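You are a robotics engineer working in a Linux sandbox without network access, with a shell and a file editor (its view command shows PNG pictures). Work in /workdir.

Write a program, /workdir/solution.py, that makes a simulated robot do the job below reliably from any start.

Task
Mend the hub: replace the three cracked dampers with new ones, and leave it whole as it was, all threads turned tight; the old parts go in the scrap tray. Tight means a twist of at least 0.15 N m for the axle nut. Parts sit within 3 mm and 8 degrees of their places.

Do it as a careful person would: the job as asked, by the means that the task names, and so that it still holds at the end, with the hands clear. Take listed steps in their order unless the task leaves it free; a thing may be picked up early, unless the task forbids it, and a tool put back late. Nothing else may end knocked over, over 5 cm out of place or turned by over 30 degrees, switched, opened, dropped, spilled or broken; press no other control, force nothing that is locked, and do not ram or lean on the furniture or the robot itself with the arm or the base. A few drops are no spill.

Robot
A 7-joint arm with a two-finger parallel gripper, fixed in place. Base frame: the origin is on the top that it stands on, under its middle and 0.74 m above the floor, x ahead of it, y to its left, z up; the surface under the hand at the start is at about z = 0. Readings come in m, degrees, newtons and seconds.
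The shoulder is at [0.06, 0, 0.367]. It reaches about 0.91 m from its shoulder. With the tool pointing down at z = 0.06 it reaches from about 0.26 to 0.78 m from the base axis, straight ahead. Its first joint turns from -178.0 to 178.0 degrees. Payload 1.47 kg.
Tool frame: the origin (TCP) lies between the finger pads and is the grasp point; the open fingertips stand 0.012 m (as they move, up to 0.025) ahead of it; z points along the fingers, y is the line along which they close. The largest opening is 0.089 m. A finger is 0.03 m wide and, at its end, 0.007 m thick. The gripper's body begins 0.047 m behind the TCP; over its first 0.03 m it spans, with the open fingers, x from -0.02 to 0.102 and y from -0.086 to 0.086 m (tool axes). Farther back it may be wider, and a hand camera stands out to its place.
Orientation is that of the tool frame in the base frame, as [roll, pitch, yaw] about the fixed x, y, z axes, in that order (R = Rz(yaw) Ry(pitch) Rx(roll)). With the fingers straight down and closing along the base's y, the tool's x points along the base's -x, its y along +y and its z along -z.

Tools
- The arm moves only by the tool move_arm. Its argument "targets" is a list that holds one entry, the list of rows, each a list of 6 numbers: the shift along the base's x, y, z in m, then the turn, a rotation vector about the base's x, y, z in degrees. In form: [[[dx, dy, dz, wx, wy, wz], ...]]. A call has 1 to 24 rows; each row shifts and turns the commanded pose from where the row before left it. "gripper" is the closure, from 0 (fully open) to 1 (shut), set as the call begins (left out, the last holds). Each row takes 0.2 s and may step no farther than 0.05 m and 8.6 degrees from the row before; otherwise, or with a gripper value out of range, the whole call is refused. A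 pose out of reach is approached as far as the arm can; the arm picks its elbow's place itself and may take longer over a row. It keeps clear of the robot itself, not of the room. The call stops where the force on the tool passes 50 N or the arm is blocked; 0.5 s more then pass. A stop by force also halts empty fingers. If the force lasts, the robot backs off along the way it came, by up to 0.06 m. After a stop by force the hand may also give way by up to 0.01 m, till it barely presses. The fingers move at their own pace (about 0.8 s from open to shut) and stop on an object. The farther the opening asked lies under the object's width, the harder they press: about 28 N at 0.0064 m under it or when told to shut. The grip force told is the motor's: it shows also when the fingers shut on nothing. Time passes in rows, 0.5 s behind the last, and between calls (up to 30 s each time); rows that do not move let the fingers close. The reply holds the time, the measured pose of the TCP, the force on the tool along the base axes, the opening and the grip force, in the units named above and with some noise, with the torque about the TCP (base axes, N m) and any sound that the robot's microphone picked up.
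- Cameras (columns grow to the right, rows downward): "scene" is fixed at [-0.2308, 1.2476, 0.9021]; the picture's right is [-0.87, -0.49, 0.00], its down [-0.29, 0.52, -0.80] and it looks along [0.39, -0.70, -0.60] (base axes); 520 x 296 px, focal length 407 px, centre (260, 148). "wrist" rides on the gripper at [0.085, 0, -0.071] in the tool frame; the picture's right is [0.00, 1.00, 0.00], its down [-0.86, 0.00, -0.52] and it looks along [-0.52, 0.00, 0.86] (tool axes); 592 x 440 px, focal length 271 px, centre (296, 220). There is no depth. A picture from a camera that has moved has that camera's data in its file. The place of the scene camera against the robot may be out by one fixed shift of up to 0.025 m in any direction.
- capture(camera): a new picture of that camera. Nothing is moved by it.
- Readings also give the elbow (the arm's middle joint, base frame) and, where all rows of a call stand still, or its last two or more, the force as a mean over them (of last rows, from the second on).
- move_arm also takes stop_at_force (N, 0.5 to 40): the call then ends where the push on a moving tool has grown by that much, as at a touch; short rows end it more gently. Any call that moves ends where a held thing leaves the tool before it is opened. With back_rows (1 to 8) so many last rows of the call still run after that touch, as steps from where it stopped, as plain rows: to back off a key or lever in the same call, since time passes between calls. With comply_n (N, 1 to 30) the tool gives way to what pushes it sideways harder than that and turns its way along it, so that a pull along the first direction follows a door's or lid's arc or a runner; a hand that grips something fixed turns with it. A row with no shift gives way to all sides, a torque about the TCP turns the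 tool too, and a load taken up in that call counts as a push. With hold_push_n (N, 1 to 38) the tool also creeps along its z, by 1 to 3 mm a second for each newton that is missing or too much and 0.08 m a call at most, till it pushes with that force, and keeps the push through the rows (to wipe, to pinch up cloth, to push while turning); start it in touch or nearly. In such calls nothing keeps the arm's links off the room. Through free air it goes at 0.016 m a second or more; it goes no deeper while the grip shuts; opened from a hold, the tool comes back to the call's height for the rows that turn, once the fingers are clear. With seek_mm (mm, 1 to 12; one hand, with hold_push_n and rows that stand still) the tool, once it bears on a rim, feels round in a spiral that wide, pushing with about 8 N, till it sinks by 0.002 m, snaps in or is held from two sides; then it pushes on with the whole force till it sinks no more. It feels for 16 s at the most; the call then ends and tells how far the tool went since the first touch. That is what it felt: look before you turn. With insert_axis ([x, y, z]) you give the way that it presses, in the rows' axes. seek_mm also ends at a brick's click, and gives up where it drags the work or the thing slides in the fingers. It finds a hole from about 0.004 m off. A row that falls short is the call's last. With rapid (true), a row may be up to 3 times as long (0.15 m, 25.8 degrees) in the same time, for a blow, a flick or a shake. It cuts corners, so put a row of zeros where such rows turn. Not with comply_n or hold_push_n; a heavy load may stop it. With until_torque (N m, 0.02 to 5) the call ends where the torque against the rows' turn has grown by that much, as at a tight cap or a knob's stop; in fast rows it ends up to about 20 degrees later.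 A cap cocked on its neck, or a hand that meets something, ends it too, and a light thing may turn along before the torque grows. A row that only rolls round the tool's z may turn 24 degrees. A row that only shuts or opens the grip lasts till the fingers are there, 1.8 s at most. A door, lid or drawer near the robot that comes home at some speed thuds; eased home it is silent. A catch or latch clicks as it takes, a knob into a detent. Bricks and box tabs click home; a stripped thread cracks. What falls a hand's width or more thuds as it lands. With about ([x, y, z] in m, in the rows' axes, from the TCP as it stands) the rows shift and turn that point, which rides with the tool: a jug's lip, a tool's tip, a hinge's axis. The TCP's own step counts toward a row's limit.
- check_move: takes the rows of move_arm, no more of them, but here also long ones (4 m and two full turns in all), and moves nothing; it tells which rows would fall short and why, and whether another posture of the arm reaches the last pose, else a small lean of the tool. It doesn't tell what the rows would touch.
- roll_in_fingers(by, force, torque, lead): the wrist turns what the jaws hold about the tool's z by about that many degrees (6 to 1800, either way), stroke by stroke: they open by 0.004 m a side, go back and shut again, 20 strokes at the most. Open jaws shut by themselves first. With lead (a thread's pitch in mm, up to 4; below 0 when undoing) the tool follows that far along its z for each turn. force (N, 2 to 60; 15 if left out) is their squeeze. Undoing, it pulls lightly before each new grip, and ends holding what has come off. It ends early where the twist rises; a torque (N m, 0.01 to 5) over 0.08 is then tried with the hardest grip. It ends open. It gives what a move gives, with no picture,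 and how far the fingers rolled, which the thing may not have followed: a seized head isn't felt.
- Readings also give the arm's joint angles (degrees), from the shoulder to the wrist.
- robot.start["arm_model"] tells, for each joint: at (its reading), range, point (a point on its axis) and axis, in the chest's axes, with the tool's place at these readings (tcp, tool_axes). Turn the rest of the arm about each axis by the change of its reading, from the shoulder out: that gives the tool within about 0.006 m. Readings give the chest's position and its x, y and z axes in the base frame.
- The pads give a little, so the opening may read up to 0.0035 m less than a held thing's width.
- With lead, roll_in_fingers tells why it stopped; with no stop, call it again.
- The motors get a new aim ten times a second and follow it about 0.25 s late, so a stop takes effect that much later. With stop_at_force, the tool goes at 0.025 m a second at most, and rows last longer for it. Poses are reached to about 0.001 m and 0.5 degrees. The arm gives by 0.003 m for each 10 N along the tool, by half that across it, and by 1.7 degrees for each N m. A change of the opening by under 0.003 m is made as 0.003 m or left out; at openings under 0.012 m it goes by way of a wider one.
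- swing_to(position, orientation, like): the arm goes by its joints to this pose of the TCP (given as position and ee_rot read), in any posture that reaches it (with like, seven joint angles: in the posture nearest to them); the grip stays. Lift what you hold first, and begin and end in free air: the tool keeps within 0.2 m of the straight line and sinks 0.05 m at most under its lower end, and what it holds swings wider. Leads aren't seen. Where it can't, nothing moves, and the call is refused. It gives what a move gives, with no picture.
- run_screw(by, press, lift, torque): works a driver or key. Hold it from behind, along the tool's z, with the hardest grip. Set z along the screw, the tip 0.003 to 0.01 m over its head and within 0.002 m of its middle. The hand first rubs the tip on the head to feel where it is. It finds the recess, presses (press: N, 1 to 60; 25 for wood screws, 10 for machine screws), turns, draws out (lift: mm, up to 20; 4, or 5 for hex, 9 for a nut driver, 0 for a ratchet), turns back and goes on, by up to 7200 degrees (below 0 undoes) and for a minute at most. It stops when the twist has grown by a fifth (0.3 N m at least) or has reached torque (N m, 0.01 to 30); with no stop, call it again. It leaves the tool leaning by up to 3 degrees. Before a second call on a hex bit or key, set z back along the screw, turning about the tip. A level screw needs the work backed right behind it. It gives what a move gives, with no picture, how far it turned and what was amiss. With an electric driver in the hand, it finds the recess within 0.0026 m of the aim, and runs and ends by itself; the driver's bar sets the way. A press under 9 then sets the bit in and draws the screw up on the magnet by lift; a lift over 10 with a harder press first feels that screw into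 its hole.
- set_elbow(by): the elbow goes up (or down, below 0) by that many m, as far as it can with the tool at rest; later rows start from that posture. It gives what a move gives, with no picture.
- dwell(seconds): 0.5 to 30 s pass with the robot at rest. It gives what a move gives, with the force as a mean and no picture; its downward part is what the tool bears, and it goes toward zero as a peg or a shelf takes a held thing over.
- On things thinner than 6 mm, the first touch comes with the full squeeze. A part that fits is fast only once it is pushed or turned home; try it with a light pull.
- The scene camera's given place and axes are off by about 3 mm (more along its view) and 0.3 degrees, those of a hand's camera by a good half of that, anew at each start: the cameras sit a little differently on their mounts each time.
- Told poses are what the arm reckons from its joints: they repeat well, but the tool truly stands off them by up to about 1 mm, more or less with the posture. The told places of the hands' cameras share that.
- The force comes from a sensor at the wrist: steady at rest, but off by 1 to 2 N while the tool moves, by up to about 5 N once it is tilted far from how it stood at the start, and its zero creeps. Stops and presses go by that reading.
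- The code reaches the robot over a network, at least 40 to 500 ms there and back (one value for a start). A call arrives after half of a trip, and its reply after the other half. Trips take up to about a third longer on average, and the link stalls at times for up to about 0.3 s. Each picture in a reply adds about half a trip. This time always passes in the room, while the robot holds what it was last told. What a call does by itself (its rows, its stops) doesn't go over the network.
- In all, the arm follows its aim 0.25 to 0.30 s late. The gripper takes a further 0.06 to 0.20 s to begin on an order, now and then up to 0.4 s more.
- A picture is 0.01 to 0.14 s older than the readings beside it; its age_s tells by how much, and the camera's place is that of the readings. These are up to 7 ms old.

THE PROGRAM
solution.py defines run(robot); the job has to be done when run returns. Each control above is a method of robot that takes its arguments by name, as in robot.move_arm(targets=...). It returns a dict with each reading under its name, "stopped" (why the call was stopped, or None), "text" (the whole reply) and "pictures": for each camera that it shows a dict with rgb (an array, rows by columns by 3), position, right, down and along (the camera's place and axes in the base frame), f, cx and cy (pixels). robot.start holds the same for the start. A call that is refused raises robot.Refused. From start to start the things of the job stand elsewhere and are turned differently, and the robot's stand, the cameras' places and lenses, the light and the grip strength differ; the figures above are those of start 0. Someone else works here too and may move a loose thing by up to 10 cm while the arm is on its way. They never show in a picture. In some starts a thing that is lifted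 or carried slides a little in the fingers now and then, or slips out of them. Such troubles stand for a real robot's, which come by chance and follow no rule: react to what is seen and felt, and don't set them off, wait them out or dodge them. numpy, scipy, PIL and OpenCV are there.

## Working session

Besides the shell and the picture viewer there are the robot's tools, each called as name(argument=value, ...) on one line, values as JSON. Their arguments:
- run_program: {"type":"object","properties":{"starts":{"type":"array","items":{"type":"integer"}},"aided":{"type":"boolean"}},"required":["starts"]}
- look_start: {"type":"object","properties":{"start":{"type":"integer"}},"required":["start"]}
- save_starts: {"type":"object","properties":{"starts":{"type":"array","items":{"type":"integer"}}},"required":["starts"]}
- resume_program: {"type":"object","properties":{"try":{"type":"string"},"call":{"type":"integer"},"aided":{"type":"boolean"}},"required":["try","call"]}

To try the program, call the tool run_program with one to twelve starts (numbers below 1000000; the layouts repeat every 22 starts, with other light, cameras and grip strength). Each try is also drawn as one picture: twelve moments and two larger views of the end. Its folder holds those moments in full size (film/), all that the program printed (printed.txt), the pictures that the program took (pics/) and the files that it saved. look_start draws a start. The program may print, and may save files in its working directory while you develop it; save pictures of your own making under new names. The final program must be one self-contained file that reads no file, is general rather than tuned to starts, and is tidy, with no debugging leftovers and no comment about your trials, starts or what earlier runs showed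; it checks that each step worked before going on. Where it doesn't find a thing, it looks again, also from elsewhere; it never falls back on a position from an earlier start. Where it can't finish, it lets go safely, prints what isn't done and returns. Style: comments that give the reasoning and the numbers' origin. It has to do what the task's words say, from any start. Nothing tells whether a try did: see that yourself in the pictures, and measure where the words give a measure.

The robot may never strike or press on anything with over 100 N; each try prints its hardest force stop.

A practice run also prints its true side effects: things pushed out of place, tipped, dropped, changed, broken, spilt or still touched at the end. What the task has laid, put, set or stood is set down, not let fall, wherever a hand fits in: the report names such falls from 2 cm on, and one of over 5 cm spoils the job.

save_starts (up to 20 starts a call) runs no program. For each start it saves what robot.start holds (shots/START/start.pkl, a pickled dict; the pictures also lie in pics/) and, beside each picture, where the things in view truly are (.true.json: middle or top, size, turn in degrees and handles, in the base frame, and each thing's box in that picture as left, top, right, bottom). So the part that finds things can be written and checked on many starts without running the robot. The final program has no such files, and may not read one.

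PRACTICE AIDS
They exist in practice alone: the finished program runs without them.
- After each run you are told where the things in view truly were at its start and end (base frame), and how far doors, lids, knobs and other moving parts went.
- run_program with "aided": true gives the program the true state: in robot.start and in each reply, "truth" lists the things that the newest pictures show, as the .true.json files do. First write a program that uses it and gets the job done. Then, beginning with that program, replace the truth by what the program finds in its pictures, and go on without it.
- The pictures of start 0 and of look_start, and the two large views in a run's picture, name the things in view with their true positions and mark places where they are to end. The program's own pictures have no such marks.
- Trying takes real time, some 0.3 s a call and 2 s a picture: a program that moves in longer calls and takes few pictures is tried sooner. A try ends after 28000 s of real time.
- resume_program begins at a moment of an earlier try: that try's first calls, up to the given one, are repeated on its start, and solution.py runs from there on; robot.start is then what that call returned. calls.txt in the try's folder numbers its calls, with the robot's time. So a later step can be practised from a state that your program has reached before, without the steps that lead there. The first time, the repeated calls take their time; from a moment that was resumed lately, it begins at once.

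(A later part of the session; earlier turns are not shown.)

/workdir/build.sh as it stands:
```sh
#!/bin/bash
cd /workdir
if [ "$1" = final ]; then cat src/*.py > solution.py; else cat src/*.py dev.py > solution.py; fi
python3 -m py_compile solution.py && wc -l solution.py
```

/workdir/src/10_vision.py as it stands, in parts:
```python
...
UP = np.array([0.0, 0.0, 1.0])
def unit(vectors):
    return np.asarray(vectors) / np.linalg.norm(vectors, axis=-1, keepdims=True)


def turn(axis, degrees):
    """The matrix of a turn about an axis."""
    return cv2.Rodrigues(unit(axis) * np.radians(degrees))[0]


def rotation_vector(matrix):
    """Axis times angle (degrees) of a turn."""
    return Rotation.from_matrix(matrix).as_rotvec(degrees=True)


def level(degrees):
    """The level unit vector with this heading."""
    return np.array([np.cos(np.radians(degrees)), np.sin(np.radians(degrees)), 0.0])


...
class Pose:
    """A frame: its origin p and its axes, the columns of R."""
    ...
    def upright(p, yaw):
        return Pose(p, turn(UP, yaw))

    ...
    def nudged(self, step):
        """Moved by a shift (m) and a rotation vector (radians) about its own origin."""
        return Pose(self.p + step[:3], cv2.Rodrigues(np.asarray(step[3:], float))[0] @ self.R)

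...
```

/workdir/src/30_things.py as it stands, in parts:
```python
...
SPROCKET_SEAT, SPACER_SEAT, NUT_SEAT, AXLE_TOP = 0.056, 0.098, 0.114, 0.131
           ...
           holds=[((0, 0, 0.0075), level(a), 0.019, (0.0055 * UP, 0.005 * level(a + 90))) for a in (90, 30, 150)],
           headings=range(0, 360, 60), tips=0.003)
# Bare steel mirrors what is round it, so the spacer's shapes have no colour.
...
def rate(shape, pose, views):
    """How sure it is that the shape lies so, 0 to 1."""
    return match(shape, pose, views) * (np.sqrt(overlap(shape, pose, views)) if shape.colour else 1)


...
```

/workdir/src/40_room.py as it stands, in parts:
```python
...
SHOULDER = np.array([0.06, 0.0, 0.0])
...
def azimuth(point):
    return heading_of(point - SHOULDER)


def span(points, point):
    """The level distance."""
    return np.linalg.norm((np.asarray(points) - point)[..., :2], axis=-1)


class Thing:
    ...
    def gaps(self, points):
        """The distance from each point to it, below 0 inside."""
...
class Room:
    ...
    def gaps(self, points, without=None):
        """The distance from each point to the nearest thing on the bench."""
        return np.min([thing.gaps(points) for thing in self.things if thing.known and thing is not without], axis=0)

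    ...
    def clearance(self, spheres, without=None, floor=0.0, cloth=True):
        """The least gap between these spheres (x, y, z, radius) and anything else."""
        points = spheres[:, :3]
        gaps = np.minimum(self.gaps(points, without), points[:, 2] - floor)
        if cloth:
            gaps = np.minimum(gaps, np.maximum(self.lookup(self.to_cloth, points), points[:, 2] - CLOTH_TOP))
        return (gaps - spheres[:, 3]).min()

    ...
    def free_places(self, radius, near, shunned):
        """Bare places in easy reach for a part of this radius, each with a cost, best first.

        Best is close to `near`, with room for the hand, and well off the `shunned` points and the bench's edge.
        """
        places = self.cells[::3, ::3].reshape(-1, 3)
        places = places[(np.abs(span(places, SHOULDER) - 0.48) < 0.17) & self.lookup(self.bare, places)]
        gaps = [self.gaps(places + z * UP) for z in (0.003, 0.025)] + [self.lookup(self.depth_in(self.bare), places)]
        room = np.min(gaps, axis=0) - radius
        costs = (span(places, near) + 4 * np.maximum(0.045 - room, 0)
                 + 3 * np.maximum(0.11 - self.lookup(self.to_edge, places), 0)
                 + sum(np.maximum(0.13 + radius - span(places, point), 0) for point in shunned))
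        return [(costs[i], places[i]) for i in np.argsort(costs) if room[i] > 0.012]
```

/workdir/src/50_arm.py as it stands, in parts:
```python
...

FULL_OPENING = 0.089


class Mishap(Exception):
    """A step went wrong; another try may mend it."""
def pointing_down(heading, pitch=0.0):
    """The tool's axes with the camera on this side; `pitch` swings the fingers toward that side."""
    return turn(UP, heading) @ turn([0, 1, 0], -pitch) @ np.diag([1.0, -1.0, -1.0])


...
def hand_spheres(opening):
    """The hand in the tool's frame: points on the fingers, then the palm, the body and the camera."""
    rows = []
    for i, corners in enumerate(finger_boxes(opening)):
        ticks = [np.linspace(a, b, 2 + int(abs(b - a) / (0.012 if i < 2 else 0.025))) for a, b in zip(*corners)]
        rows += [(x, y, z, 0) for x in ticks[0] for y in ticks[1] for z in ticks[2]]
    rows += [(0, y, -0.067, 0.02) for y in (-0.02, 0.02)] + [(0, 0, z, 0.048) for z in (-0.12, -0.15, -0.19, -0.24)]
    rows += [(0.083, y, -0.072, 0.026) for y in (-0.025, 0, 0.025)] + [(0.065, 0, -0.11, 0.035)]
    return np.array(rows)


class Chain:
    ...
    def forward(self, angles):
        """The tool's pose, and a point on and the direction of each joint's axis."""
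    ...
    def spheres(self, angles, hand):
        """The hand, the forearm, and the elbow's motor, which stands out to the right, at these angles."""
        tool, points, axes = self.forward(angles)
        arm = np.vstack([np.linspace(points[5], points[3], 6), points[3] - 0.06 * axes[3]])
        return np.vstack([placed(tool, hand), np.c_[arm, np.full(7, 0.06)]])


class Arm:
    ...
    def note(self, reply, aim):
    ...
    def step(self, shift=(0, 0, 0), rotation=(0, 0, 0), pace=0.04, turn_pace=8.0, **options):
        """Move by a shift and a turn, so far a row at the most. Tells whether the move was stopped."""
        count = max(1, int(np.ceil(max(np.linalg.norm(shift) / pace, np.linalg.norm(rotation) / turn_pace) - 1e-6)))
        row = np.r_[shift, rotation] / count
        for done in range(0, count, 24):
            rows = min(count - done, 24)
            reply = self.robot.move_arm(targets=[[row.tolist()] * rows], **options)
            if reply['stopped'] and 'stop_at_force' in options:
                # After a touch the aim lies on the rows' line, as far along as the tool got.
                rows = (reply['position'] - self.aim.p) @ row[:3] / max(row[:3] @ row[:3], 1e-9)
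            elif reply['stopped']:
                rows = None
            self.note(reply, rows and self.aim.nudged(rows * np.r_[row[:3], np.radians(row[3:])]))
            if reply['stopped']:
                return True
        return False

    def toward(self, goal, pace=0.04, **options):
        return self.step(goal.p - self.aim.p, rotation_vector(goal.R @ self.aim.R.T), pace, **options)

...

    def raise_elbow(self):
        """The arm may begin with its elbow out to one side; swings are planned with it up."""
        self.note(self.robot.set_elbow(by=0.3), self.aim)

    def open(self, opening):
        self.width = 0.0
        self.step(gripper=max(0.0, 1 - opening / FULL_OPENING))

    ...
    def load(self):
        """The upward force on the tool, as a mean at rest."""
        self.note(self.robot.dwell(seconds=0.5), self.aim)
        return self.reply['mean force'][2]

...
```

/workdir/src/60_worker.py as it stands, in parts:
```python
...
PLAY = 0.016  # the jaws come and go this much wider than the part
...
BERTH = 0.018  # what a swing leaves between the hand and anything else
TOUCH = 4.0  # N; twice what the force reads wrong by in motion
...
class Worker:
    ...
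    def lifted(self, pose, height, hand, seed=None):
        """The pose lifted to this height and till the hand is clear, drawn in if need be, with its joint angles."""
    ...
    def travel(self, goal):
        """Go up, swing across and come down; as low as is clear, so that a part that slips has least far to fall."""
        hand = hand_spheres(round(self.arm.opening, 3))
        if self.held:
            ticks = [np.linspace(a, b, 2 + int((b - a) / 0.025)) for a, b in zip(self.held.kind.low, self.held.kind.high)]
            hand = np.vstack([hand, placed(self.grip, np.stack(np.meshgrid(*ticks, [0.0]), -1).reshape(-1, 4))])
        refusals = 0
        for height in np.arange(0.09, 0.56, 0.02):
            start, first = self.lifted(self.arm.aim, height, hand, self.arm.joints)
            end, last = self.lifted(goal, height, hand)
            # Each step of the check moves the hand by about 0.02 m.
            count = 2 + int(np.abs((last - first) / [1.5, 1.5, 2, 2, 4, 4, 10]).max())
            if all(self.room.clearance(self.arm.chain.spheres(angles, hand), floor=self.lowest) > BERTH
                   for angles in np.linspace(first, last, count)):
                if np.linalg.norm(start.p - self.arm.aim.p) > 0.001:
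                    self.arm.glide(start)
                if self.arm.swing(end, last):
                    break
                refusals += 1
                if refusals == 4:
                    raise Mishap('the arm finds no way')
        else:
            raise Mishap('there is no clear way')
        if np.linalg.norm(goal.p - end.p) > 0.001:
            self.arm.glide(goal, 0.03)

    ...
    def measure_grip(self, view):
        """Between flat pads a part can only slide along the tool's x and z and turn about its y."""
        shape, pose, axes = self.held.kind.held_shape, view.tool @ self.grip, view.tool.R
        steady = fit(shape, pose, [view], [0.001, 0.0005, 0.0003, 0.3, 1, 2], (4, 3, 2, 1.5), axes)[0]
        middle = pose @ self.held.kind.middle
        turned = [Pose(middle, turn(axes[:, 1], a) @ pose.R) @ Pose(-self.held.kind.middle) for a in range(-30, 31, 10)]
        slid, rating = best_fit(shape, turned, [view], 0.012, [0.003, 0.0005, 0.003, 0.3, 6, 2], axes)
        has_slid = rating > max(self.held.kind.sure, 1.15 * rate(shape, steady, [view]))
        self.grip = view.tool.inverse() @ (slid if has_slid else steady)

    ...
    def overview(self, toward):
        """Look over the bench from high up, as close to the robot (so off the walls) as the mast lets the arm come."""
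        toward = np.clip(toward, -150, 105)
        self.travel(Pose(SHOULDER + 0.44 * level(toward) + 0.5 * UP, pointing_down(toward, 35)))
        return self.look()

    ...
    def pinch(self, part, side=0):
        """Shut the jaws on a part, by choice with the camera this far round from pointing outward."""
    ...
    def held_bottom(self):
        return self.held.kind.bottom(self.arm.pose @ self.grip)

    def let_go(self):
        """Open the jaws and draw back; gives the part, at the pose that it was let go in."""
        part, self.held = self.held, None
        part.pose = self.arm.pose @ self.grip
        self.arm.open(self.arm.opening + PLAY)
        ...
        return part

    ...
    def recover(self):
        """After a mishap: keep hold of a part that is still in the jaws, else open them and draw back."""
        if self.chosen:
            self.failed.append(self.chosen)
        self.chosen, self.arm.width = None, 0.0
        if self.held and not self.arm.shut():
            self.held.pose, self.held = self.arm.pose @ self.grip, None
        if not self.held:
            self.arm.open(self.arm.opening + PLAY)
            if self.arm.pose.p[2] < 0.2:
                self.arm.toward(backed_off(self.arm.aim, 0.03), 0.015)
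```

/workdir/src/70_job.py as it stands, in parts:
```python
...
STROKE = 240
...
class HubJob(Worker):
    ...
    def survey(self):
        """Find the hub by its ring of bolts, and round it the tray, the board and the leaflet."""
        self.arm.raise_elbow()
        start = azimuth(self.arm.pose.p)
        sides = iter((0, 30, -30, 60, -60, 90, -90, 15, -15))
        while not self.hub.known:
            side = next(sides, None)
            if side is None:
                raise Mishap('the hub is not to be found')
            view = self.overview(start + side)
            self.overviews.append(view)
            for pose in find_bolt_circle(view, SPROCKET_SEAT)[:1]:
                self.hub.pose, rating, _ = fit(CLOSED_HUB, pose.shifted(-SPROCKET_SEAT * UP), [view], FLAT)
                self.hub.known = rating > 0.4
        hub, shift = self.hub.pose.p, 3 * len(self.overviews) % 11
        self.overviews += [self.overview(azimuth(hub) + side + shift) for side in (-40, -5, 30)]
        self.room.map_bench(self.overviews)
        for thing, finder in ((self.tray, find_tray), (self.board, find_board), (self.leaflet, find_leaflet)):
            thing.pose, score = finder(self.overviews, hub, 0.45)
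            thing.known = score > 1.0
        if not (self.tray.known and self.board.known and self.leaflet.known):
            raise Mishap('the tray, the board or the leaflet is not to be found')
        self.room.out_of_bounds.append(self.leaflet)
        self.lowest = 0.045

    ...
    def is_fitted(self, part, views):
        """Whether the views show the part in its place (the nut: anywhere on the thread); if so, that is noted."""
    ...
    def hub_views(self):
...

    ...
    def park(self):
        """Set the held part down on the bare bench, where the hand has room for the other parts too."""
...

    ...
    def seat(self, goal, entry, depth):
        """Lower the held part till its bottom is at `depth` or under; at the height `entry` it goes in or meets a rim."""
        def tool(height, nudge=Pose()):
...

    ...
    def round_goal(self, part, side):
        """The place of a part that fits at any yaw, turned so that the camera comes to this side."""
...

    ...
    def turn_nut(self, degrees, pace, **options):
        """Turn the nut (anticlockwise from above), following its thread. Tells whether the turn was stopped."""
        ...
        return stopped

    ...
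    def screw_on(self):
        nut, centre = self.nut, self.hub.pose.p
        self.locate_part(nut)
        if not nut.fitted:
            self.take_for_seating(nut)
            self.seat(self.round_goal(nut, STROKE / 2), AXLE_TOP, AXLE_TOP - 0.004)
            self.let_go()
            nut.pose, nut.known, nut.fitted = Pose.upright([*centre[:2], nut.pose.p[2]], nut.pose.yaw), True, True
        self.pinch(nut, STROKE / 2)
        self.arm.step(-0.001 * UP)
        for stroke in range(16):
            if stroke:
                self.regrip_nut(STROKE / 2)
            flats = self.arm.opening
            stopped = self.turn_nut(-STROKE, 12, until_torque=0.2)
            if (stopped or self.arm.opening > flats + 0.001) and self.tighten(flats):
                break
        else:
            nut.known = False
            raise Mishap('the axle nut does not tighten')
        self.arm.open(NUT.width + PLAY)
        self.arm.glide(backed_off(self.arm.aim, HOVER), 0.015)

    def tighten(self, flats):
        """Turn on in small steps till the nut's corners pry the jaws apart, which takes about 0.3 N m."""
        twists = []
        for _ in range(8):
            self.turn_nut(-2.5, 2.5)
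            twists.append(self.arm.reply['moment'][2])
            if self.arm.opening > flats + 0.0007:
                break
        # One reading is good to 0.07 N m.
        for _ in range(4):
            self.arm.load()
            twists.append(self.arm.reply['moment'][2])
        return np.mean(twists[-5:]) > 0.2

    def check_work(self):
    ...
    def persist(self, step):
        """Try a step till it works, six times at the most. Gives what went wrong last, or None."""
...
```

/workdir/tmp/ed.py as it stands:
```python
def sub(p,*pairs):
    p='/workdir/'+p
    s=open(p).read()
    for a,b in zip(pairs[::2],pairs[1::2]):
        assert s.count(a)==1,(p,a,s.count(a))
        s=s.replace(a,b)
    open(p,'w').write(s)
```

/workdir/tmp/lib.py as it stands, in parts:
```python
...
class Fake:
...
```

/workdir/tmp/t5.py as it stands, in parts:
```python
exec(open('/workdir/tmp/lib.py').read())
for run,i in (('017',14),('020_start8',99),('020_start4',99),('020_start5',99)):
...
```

View /workdir/tmp/a.png

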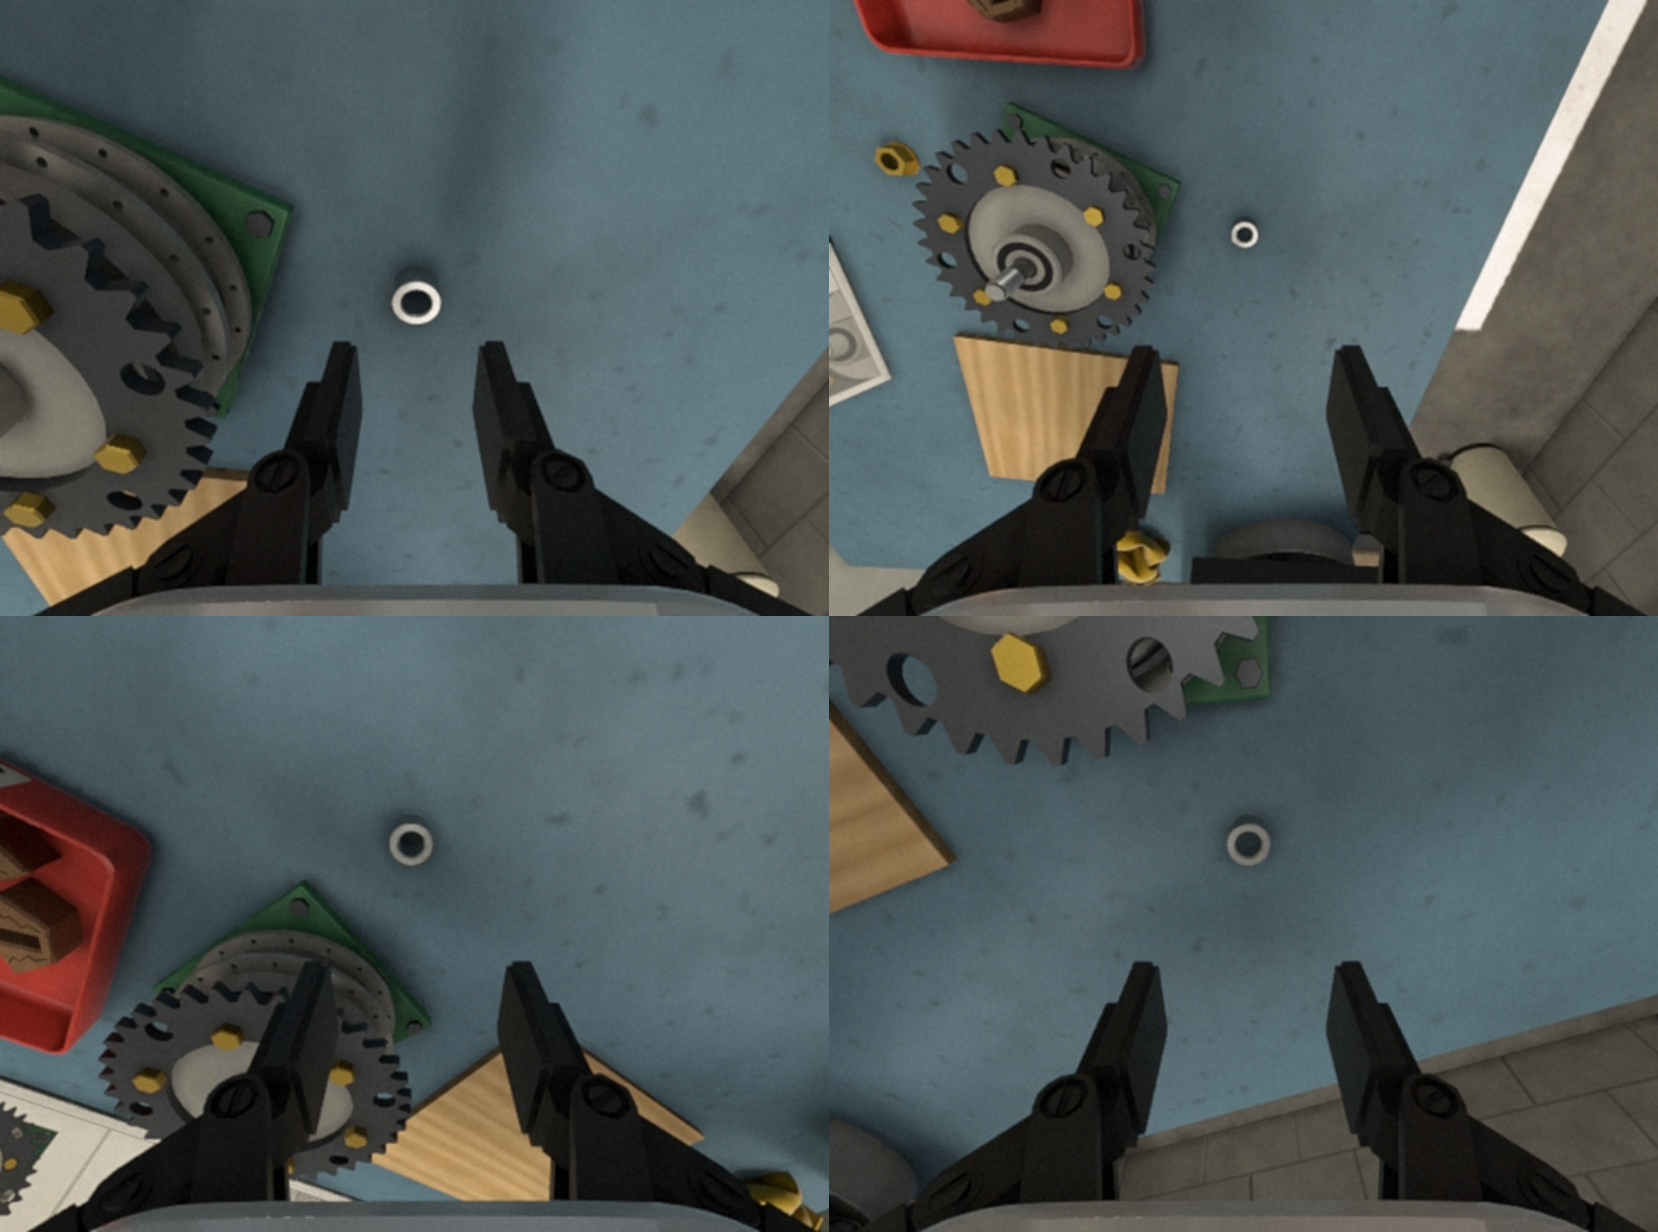

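```bash
cd /workdir && cat > devcfg.py <<'E'
def EXTRA(job):
    r=job.arm.robot
    job.arm.raise_elbow(); job.overview(azimuth(job.arm.pose.p)); job.travel(Pose(SHOULDER+0.42*level(azimuth(job.arm.pose.p))+0.42*UP,pointing_down(azimuth(job.arm.pose.p))))
    def z():
        return np.mean([r.move_arm(targets=[[[0,0,0,0,0,0]]])['position'][2] for _ in range(3)])*1000
    out=[]
    for dz,rot,kw in [(0.00004,0,{}),(0.00008,0,{}),(0.00004,4,{}),(0.00004,12,dict(rapid=True)),(0.00008,12,dict(rapid=True)),(0.00008,12,dict(rapid=True,until_torque=0.2)),(0.00014,4,dict(until_torque=0.2))]:
        a=z()
        for k in range(6): r.move_arm(targets=[[[0,0,dz,0,0,rot*(-1)**k]]*8],**kw)
        out.append('%s %s %s: want %.2f got %.2f'%(dz,rot,list(kw),dz*48000,z()-a))
    print('\n'.join(out))
E
./build.sh
```

```text
1747 solution.py
```

run_program(starts=[0], aided=true)

```text
start 0: the program ran to its end; ended at 148 s after 89 calls; force stops 0; side effects: none; picture: runs/022_start0/film.png
truly, at the start (base frame, m): rear hub middle [0.362, 0.386, 0.066], turned -66.0 degrees; rear sprocket middle [0.362, 0.386, 0.077], turned 24.0 degrees; new damper middle [0.288, 0.71, 0.021], turned 57.0 degrees; new damper middle [0.337, 0.62, 0.021], turned 149.0 degrees; new damper middle [0.244, 0.52, 0.021], turned 171.0 degrees; axle nut middle [0.362, 0.386, 0.12], turned -66.0 degrees; hub scrap top [0.289, 0.18, 0.004], turned -94.0 degrees; scrap tray middle [0.289, 0.18, 0.018], turned -94.0 degrees
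truly, at the end (base frame, m): rear hub middle [0.362, 0.386, 0.066], turned -66.0 degrees; rear sprocket middle [0.362, 0.386, 0.077], turned 24.0 degrees; spacer collar middle [0.362, 0.386, 0.106], turned -66.0 degrees; new damper middle [0.288, 0.71, 0.021], turned 57.0 degrees; new damper middle [0.337, 0.62, 0.021], turned 149.0 degrees; new damper middle [0.244, 0.52, 0.021], turned 171.0 degrees; axle nut middle [0.362, 0.386, 0.12], turned -66.0 degrees; hub scrap top [0.289, 0.18, 0.004], turned -94.0 degrees
4e-05 0 []: want 1.92 got 0.00
8e-05 0 []: want 3.84 got 5.00
4e-05 4 []: want 1.92 got 0.00
4e-05 12 ['rapid']: want 1.92 got 0.10
8e-05 12 ['rapid']: want 3.84 got 5.00
8e-05 12 ['rapid', 'until_torque']: want 3.84 got 4.30
0.00014 4 ['until_torque']: want 6.72 got 4.60
```

```bash
cd /workdir && cat > tmp/e1.py <<'E'
exec(open('/workdir/tmp/ed.py').read())
sub('src/50_arm.py','''        row = np.r_[shift, rotation] / count
        for done in range(0, count, 24):
            rows = min(count - done, 24)
            reply = self.robot.move_arm(targets=[[row.tolist()] * rows], **options)
            if reply['stopped'] and 'stop_at_force' in options:
                # After a touch the aim lies on the rows' line, as far along as the tool got.
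                rows = (reply['position'] - self.aim.p) @ row[:3] / max(row[:3] @ row[:3], 1e-9)
            elif reply['stopped']:
                rows = None
            self.note(reply, rows and self.aim.nudged(rows * np.r_[row[:3], np.radians(row[3:])]))
            if reply['stopped']:
                return True
        return False
''','''        # The robot rounds each row, so the way is marked out on its grain: then the errors do not add up.
        marks = np.round(np.linspace(0, np.r_[shift, rotation], count + 1) / ROW_GRAIN) * ROW_GRAIN
        for done in range(0, count, 24):
            rows = np.diff(marks[done:done + 25], axis=0).round(4)
            reply = self.robot.move_arm(targets=[rows.tolist()], **options)
            way = rows.sum(0) * np.repeat([1, np.pi / 180], 3)
            if not reply['stopped']:
                self.note(reply, self.aim.nudged(way))
                continue
            # After a touch the aim lies on the rows' line, as far along as the tool got.
            share = (reply['position'] - self.aim.p) @ way[:3] / max(way[:3] @ way[:3], 1e-9)
            self.note(reply, self.aim.nudged(share * way) if 'stop_at_force' in options else None)
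            return True
        return False
''','''FULL_OPENING = 0.089
''','''FULL_OPENING = 0.089
ROW_GRAIN = np.repeat([0.0001, 0.1], 3)
''','''rows += [(x, y, z, 0) for x in ticks[0]''','''rows += [(x, y, z, 0 if i < 2 else 0.005) for x in ticks[0]''',
'''"""The hand in the tool's frame: points on the fingers, then the palm, the body and the camera."""''',
'''"""The hand in the tool's frame: points on the pads, small spheres on the links, the palm, the body and the camera."""''')
sub('src/30_things.py','headings=range(0, 360, 60), tips=0.003)','headings=range(0, 360, 60), tips=0.0045)')
sub('src/40_room.py','sum(np.maximum(0.13 + radius - span(places, point), 0) for point in shunned))','sum(2 * np.maximum(0.145 + radius - span(places, point), 0) for point in shunned))')
sub('src/60_worker.py','''        has_slid = rating > max(self.held.kind.sure, 1.15 * rate(shape, steady, [view]))
''','''        # One picture tells the distance poorly, so a shift along the line of sight is no sign of a slide.
        aside = np.linalg.norm(np.cross(slid @ kind.middle - steady @ kind.middle, unit(middle - view.camera.p)))
        has_slid = (rating > max(kind.sure, 1.15 * rate(shape, steady, [view]))
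                    and (aside > 0.001 or np.linalg.norm(rotation_vector(slid.R @ steady.R.T)) > 6))
''','''        shape, pose, axes = self.held.kind.held_shape, view.tool @ self.grip, view.tool.R
''','''        kind, pose, axes = self.held.kind, view.tool @ self.grip, view.tool.R
        shape, middle = kind.held_shape, pose @ kind.middle
''','''        middle = pose @ self.held.kind.middle
        turned = [Pose(middle, turn(axes[:, 1], a) @ pose.R) @ Pose(-self.held.kind.middle) for a in range(-30, 31, 10)]
''','''        turned = [Pose(middle, turn(axes[:, 1], a) @ pose.R) @ Pose(-kind.middle) for a in range(-30, 31, 10)]
''','''        if not self.held:
            self.arm.open(self.arm.opening + PLAY)
            if self.arm.pose.p[2] < 0.2:
''','''        if not self.held:
            if self.arm.reply['finger_force'] > 2:
                self.arm.open(self.arm.opening + PLAY)
            if self.arm.pose.p[2] < 0.2:
''')
sub('src/70_job.py','''            self.seat(self.round_goal(nut, STROKE / 2), AXLE_TOP, AXLE_TOP - 0.004)
            self.let_go()
            nut.pose, nut.known, nut.fitted = Pose.upright([*centre[:2], nut.pose.p[2]], nut.pose.yaw), True, True
        self.pinch(nut, STROKE / 2)
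''','''            self.seat(self.round_goal(nut, STROKE / 2), AXLE_TOP, AXLE_TOP - 0.006)
            # Let go and taken anew, the nut is on the tool's axis.
            self.let_go()
            if not self.is_fitted(nut, self.hub_views()):
                raise Mishap('the axle nut is not on the axle')
        self.pinch(nut, STROKE / 2)
''','''        nut, centre = self.nut, self.hub.pose.p
''','''        nut = self.nut
''','''        for _ in range(8):
            self.turn_nut(-2.5, 2.5)
            twists.append(self.arm.reply['moment'][2])
            if self.arm.opening > flats + 0.0007:
                break
        # One reading is good to 0.07 N m.
        for _ in range(4):
            self.arm.load()
            twists.append(self.arm.reply['moment'][2])
        return np.mean(twists[-5:]) > 0.2
''','''        while len(twists) < 3 or (len(twists) < 8 and self.arm.opening < flats + 0.0007):
            self.turn_nut(-2.5, 2.5)
            twists.append(self.arm.reply['moment'][2])
        # One reading is good to 0.07 N m, the mean of three to 0.04: the 0.15 that is asked is then sure.
        return np.mean(twists[-3:]) > 0.23
''','''        if self.held:
            self.park()
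        self.arm.toward(''','''        if self.persist(lambda: self.held and self.park()) and self.held:
            self.arm.step(-self.held_bottom() * UP, pace=0.004, stop_at_force=TOUCH)
            self.let_go()
        self.arm.toward(''')
E
python3 tmp/e1.py; echo > devcfg.py; ./build.sh; grep -n "def load" -A4 src/50_arm.py; sed -n '/#### STEP 0/,/#### STEP 5/p' runs/021_start7/log.txt | grep -vE "capture|travel" | cut -c1-210 | head -50
```

```text
1751 solution.py
156:    def load(self):
157-        """The upward force on the tool, as a mean at rest."""
158-        self.note(self.robot.dwell(seconds=0.5), self.aim)
159-        return self.reply['mean force'][2]
160-
   0.0    0  #### STEP 0 find the things
   0.0    0  survey
   1.6    1    . set_elbow by=0.3 -> [462.2 -17.2 326. ] e [-0.4 -0.1 -0.5] F [-0.1, 0.0, 0.0] Mz 0.0 w 0.0888 ff 0.0 out of reach, approached as far as the arm can: row 1
   3.6    2      . move_arm d=6x [  0.    0.  223.5] [0. 0. 0.] -> [462.8 -17.4 550. ] e [ 0.2 -0.3  0. ] F [0.2, -0.1, 0.0] Mz 0.0 w 0.0888 ff 0.1 
   7.8    3      . swing_to dq=0 q=[-2, -32, 0, 124, 0, 53, 0] -> [499.4 -18.6 550.3] e [-0.2  0.2  0.3] F [0.2, -0.1, -0.1] Mz 0.0 w 0.0888 ff 0.0 
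   8.9    4      . move_arm d=2x [  0.   0. -50.] [0. 0. 0.] -> [499.4 -18.9 500.3] e [-0.2 -0.1  0.3] F [0.0, 0.0, 0.1] Mz -0.01 w 0.0888 ff 0.1 
  10.8    6      . swing_to dq=0 q=[28, -33, 0, 133, 0, 45, 0] -> [449.6 204.1 499.8] e [-0.5  0.6 -0.2] F [0.3, -0.4, -0.1] Mz 0.02 w 0.0888 ff 0.1 
  13.5    8      . swing_to dq=0 q=[-33, -33, 0, 133, 0, 45, 0] -> [ 430.9 -236.6  500.3] e [-0.4 -0.5  0.3] F [0.0, 0.1, 0.0] Mz -0.02 w 0.0888 ff 0.0 
  15.7   10      . swing_to dq=0 q=[-76, -33, 0, 133, 0, 45, 0] -> [ 163.3 -427.3  500.3] e [-0.4  0.3  0.3] F [0.0, 0.7, 0.3] Mz -0.02 w 0.0888 ff 0.1 
  17.7   12      . swing_to dq=1 q=[-41, -33, 0, 133, -1, 45, 1] -> [ 390.5 -289.9  500.7] e [0.3 0.9 0.7] F [0.4, 0.2, -0.1] Mz -0.05 w 0.0888 ff 0.0 
  20.4   14      . swing_to dq=0 q=[-6, -33, 0, 133, 0, 45, 0] -> [497.2 -48.8 499.4] e [-0.1  0.1 -0.6] F [0.2, -0.1, -0.2] Mz -0.01 w 0.0888 ff 0.0 
  20.4   15    find_tray (168.4 -292.4 0.0 | y7.9 t0.0) score 1.71
  20.4   15    find_board (607.9 -302.9 0.0 | y89.0 t0.0) score 1.70
  20.4   15    find_leaflet (478.4 -470.4 0.0 | y175.8 t0.0) score 1.77
  20.4   15  #### STEP 1 measure the hub
  20.4   15  measure_hub
  24.9   16      . swing_to dq=5 q=[-39, 3, -6, 118, 0, 59, 0] -> [ 397.4 -338.9  300.2] e [1.  2.  0.2] F [-0.1, 0.1, 0.0] Mz -0.01 w 0.0888 ff 0.0 
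  28.7   18      . swing_to dq=2 q=[-43, 15, -2, 126, 1, 39, 89] -> [ 396.4 -340.6  170.3] e [-0.   0.3  0.3] F [0.1, 0.1, -0.2] Mz 0.0 w 0.0888 ff 0.1 
  31.8   20      . swing_to dq=0 q=[-44, 15, -1, 126, 0, 38, 0] -> [ 396.6 -340.6  170.2] e [0.2 0.3 0.2] F [0.1, 0.3, -0.1] Mz 0.0 w 0.0888 ff 0.0 
  34.9   22      . swing_to dq=1 q=[-47, 15, 2, 126, 0, 38, -90] -> [ 396.3 -340.7  170. ] e [-0.1  0.2  0. ] F [0.3, 0.0, -0.2] Mz -0.01 w 0.0888 ff 0.1 
  34.9   23    is_fitted axle nut
  34.9   23        best_fit (396.1 -341.7 113.7 | y53.6 t0.0) rating 0.65
  34.9   23      = True (396.0 -341.7 114.0 | y53.6 t0.0) TRUTH d=[0.  0.3 0.5] yaw 174.0 tilt 0
  34.9   23    = (396.0 -341.7 0.0 | y23.6 t0.0) mount [1.9 0.2 0.1] [ 0.04 -0.08 -0.08]
  34.9   23  #### STEP 2 find a new damper
  34.9   23  find new damper
  34.9   23    examine new damper [ 0.6   -0.32   0.019]
  39.8   24        . swing_to dq=1 q=[-28, 42, -1, 89, 1, 49, 61] -> [ 600.3 -301.4  137.2] e [ 0.3 -0.8  0.3] F [-0.2, -0.3, -0.3] Mz 0.0 w 0.0888 ff 0.0 
  43.5   26        . swing_to dq=0 q=[-33, 41, 1, 90, 0, 48, -61] -> [ 583.  -329.2  137.2] e [-0.2 -0.2  0.3] F [0.1, 0.2, -0.1] Mz -0.01 w 0.0888 ff 0.1 
  43.5   27        best_fit (599.2 -320.7 8.9 | y-18.9 t0.0) rating 0.85
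  43.5   27      = True (599.2 -320.7 9.0 | y-18.9 t0.0) TRUTH d=[ 0.2  0.3 -0.1] yaw -19.0 tilt 0
  43.5   27  #### STEP 3 find a new damper
  43.5   27  find new damper
  43.5   27    examine new damper [ 0.7   -0.321  0.02 ]
  48.0   28        . swing_to dq=1 q=[-25, 64, -1, 50, 1, 67, 61] -> [ 699.  -301.7  138. ] e [ 0.1  0.1 -0.3] F [-0.1, 0.4, -0.4] Mz 0.0 w 0.0888 ff 0.0 
  51.7   30        . swing_to dq=2 q=[-29, 63, 2, 50, -2, 66, -60] -> [ 684.4 -331.5  138.6] e [ 0.3 -0.2  0.3] F [0.1, 0.1, -0.2] Mz 0.0 w 0.0888 ff 0.1 
  51.7   31        best_fit (699.0 -322.2 8.8 | y103.1 t0.5) rating 0.83
  51.7   31      = True (699.1 -322.2 9.0 | y103.1 t0.0) TRUTH d=[ 0.1 -0.2 -0.1] yaw 103.0 tilt 0
  51.7   31  #### STEP 4 find a new damper
  51.7   31  find new damper
  55.2   32      . swing_to dq=0 q=[-28, 40, 0, 74, 0, 66, 0] -> [ 629.1 -314.6  240.5] e [ 0.2 -0.2 -0. ] F [0.1, 0.2, -0.3] Mz -0.01 w 0.0888 ff 0.1 
  55.2   33    examine new damper [ 0.513 -0.233  0.019]
  57.7   34        . swing_to dq=0 q=[-24, 23, -1, 122, 1, 36, 61] -> [ 512.6 -214.   137.5] e [ 0.3 -0.4  0.3] F [0.1, 0.0, -0.4] Mz 0.0 w 0.0888 ff 0.1 
  61.4   36        . swing_to dq=1 q=[-30, 23, 1, 122, -1, 36, -62] -> [ 497.3 -242.6  137.6] e [0.1 0.3 0.4] F [0.0, 0.3, -0.4] Mz 0.0 w 0.0888 ff 0.1 
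  61.4   37        best_fit (515.4 -232.4 9.2 | y-51.2 t0.2) rating 0.86
  61.4   37      = True (515.4 -232.4 9.0 | y-51.1 t0.0) TRUTH d=[-0.6 -0.4 -0.1] yaw -51.0 tilt 0
  61.4   37  #### STEP 5 take the axle nut off
```

```bash
cd /workdir && cat > devcfg.py <<'E'
def EXTRA(job):
    r=job.arm.robot
    for by in (0.3,0.1,0.03):
        x=r.set_elbow(by=by); print(by,x['joint angles'],x['elbow'],x['position'])
E
./build.sh
```

```text
1751 solution.py
```

run_program(starts=[7,20], aided=true)

```text
start 7: the program ran to its end; ended at 4 s after 3 calls; force stops 0; side effects: none; picture: runs/023_start7/film.png
truly, at the start (base frame, m): rear hub middle [0.396, -0.342, 0.066], turned 174.0 degrees; rear sprocket middle [0.396, -0.342, 0.077], turned -96.0 degrees; spacer collar middle [0.396, -0.342, 0.106], turned 174.0 degrees; new damper middle [0.516, -0.232, 0.021], turned -51.0 degrees; new damper middle [0.599, -0.321, 0.021], turned -19.0 degrees; new damper middle [0.699, -0.322, 0.021], turned 103.0 degrees; axle nut middle [0.396, -0.342, 0.12], turned 174.0 degrees; hub scrap top [0.165, -0.292, 0.004], turned -173.0 degrees
truly, at the end (base frame, m): rear hub middle [0.396, -0.342, 0.066], turned 174.0 degrees; rear sprocket middle [0.396, -0.342, 0.077], turned -96.0 degrees; spacer collar middle [0.396, -0.342, 0.106], turned 174.0 degrees; new damper middle [0.516, -0.232, 0.021], turned -51.0 degrees; new damper middle [0.599, -0.321, 0.021], turned -19.0 degrees; new damper middle [0.699, -0.322, 0.021], turned 103.0 degrees; axle nut middle [0.396, -0.342, 0.12], turned 174.0 degrees; hub scrap top [0.165, -0.292, 0.004], turned -173.0 degrees
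0.3 [131.0, 17.5, -137.1, 130.1, 13.2, 63.5, 166.6] [0.053, 0.0619, 0.658] [0.4622, -0.0172, 0.326]
0.1 [151.5, 13.8, -155.6, 130.3, 6.4, 62.5, 172.2] [0.0498, 0.03, 0.6631] [0.4623, -0.0172, 0.3263]
0.03 [151.4, 13.9, -155.5, 130.3, 6.4, 62.5, 172.2] [0.0498, 0.03, 0.6631] [0.4624, -0.0171, 0.3266]

start 20: the program ran to its end; ended at 4 s after 3 calls; force stops 0; side effects: none; picture: runs/023_start20/film.png
truly, at the start (base frame, m): rear hub middle [0.435, 0.19, 0.066], turned -121.0 degrees; rear sprocket middle [0.435, 0.19, 0.077], turned -31.0 degrees; spacer collar middle [0.435, 0.19, 0.106], turned -121.0 degrees; new damper middle [0.572, 0.321, 0.021], turned 127.0 degrees; new damper middle [0.576, 0.222, 0.021], turned 62.0 degrees; new damper middle [0.714, 0.33, 0.021], turned 157.0 degrees; axle nut middle [0.435, 0.19, 0.12], turned -121.0 degrees; hub scrap top [0.325, -0.005, 0.004], turned -125.0 degrees; leaflet middle [0.601, -0.084, 0.133], turned -132.0 degrees; scrap tray middle [0.325, -0.005, 0.018], turned -125.0 degrees
truly, at the end (base frame, m): rear hub middle [0.435, 0.19, 0.066], turned -121.0 degrees; rear sprocket middle [0.435, 0.19, 0.077], turned -31.0 degrees; spacer collar middle [0.435, 0.19, 0.106], turned -121.0 degrees; new damper middle [0.572, 0.321, 0.021], turned 127.0 degrees; new damper middle [0.576, 0.222, 0.021], turned 62.0 degrees; new damper middle [0.714, 0.33, 0.021], turned 157.0 degrees; axle nut middle [0.435, 0.19, 0.12], turned -121.0 degrees; hub scrap top [0.325, -0.005, 0.004], turned -125.0 degrees; leaflet middle [0.601, -0.084, 0.133], turned -132.0 degrees; scrap tray middle [0.325, -0.005, 0.018], turned -125.0 degrees
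0.3 [27.9, -29.6, -25.0, 130.3, -12.4, 77.2, -171.3] [-0.0209, -0.0679, 0.6449] [0.4039, -0.0201, 0.3965]
0.1 [28.1, -29.7, -25.1, 130.3, -12.4, 77.2, -171.3] [-0.0209, -0.0679, 0.6449] [0.4039, -0.0203, 0.3966]
0.03 [28.1, -29.6, -25.1, 130.3, -12.4, 77.2, -171.3] [-0.0209, -0.0679, 0.6449] [0.4039, -0.0203, 0.3966]
```

```bash
cd /workdir && cat > tmp/t9.py <<'E'
exec(open('/workdir/tmp/lib.py').read())
st=pickle.load(open('shots/7/start.pkl','rb')); job=HubJob(Fake(st)); ch=job.arm.chain
hand=hand_spheres(0.089)
for q0 in ([131.0, 17.5, -137.1, 130.1, 13.2, 63.5, 166.6],st['joint angles']):
  goal=Pose(SHOULDER + 0.44 * level(-2) + 0.5 * UP, pointing_down(-2, 35))
  for h in (0.4,0.5,0.55):
    start,first=job.lifted(job.arm.aim,h,hand,np.array(q0)); end,last=job.lifted(goal,h,hand)
    print(h,start.p.round(2),first.round(),last.round())
    for q in np.linspace(first,last,7):
        t,p,a=ch.forward(q); s=ch.spheres(q,hand)
        print('   ',t.p.round(2),'r %.2f'%span(t.p,SHOULDER),'low %.2f'%(s[:,2]-s[:,3]).min(),'stand %.3f'%(job.room.stand.gaps(s[:,:3])-s[:,3]).min(),end='')
    print()
E
python3 tmp/t9.py
```

```text
0.4 [ 0.46 -0.02  0.4 ] [ 128.   21. -138.  120.   14.   76.  165.] [ -2. -33.  -0. 133.   0.  45.  -0.]
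    [ 0.46 -0.02  0.4 ] r 0.40 low 0.39 stand 0.098    [ 0.47 -0.03  0.32] r 0.41 low 0.30 stand 0.152    [ 0.47 -0.02  0.28] r 0.41 low 0.25 stand 0.155    [ 0.48 -0.01  0.28] r 0.43 low 0.27 stand 0.151    [ 0.5  -0.01  0.34] r 0.44 low 0.31 stand 0.153    [ 0.51 -0.01  0.42] r 0.45 low 0.39 stand 0.159    [ 0.5  -0.02  0.5 ] r 0.44 low 0.48 stand 0.095
0.5 [ 0.46 -0.02  0.5 ] [ 122.   20. -136.  102.   14.   93.  165.] [ -2. -33.  -0. 133.   0.  45.  -0.]
    [ 0.46 -0.02  0.5 ] r 0.40 low 0.49 stand 0.109    [ 0.49 -0.04  0.41] r 0.43 low 0.39 stand 0.161    [ 0.5  -0.04  0.35] r 0.44 low 0.33 stand 0.172    [ 0.5  -0.03  0.34] r 0.45 low 0.32 stand 0.168    [ 0.51 -0.03  0.38] r 0.45 low 0.35 stand 0.168    [ 0.51 -0.02  0.44] r 0.45 low 0.41 stand 0.157    [ 0.5  -0.02  0.5 ] r 0.44 low 0.48 stand 0.095
0.55 [ 0.46 -0.02  0.55] [ 114.   18. -130.   90.   14.  101.  165.] [ -2. -32.  -0. 124.   0.  53.  -0.]
    [ 0.46 -0.02  0.55] r 0.40 low 0.54 stand 0.125    [ 0.5  -0.04  0.47] r 0.44 low 0.45 stand 0.171    [ 0.51 -0.05  0.42] r 0.45 low 0.40 stand 0.180    [ 0.52 -0.05  0.41] r 0.46 low 0.40 stand 0.175    [ 0.52 -0.04  0.44] r 0.46 low 0.42 stand 0.171    [ 0.51 -0.03  0.5 ] r 0.45 low 0.47 stand 0.155    [ 0.5  -0.02  0.55] r 0.44 low 0.53 stand 0.097
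0.4 [ 0.46 -0.02  0.4 ] [  85.   56. -120.  116.   47.   97.  137.] [ -2. -33.  -0. 133.   0.  45.  -0.]
    [ 0.46 -0.02  0.4 ] r 0.40 low 0.39 stand 0.115    [ 0.45 -0.08  0.3 ] r 0.40 low 0.28 stand 0.147    [ 0.43 -0.08  0.24] r 0.38 low 0.21 stand 0.146    [ 0.45 -0.06  0.23] r 0.39 low 0.20 stand 0.149    [ 0.48 -0.04  0.28] r 0.42 low 0.26 stand 0.150    [ 0.5  -0.03  0.38] r 0.44 low 0.35 stand 0.155    [ 0.5  -0.02  0.5 ] r 0.44 low 0.48 stand 0.095
0.5 [ 0.46 -0.02  0.5 ] [  81.   47. -124.   99.   40.  108.  141.] [ -2. -33.  -0. 133.   0.  45.  -0.]
    [ 0.46 -0.02  0.5 ] r 0.40 low 0.49 stand 0.116    [ 0.47 -0.09  0.4 ] r 0.42 low 0.37 stand 0.153    [ 0.47 -0.11  0.32] r 0.42 low 0.29 stand 0.163    [ 0.48 -0.09  0.3 ] r 0.43 low 0.28 stand 0.163    [ 0.49 -0.07  0.34] r 0.44 low 0.31 stand 0.166    [ 0.51 -0.05  0.41] r 0.45 low 0.38 stand 0.153    [ 0.5  -0.02  0.5 ] r 0.44 low 0.48 stand 0.095
0.55 [ 0.46 -0.02  0.55] [  78.   42. -123.   87.   37.  113.  144.] [ -2. -32.  -0. 124.   0.  53.  -0.]
    [ 0.46 -0.02  0.55] r 0.40 low 0.54 stand 0.125    [ 0.49 -0.09  0.46] r 0.43 low 0.44 stand 0.157    [ 0.49 -0.11  0.39] r 0.45 low 0.37 stand 0.167    [ 0.5  -0.11  0.37] r 0.45 low 0.35 stand 0.177    [ 0.51 -0.08  0.41] r 0.46 low 0.38 stand 0.178    [ 0.51 -0.06  0.47] r 0.46 low 0.44 stand 0.152    [ 0.5  -0.02  0.55] r 0.44 low 0.53 stand 0.097
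```

```bash
cd /workdir && cat > tmp/e1.py <<'E'
exec(open('/workdir/tmp/ed.py').read())
sub('src/50_arm.py','''    def raise_elbow(self):
        """The arm may begin with its elbow out to one side; swings are planned with it up."""
        self.note(self.robot.set_elbow(by=0.3), self.aim)

''','')
sub('src/70_job.py','''        self.arm.raise_elbow()
''','')
sub('src/60_worker.py','''        for height in np.arange(0.09, 0.56, 0.02):
''','''        for height in np.arange(0.09, 0.6, 0.02):
''','''            if all(self.room.clearance(self.arm.chain.spheres(angles, hand), floor=self.lowest) > BERTH
                   for angles in np.linspace(first, last, count)):
''','''            # A swing sinks by 0.05 at the most: from 0.5 up, whatever way the robot takes is over all things.
            if height > 0.5 or all(self.room.clearance(self.arm.chain.spheres(angles, hand), floor=self.lowest) > BERTH
                                   for angles in np.linspace(first, last, count)):
''','''                refusals += 1
                if refusals == 4:
                    raise Mishap('the arm finds no way')
        else:
            raise Mishap('there is no clear way')
''','''                refusals += 1
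                if refusals == 5:
                    raise Mishap('the arm finds no way')
''')
E
python3 tmp/e1.py; echo "STOP_AFTER=4" > devcfg.py; ./build.sh; python3 -c "
import numpy as np; print(np.arange(0.09,0.6,0.02)[-6:])"
```

```text
1745 solution.py
[0.49 0.51 0.53 0.55 0.57 0.59]
```

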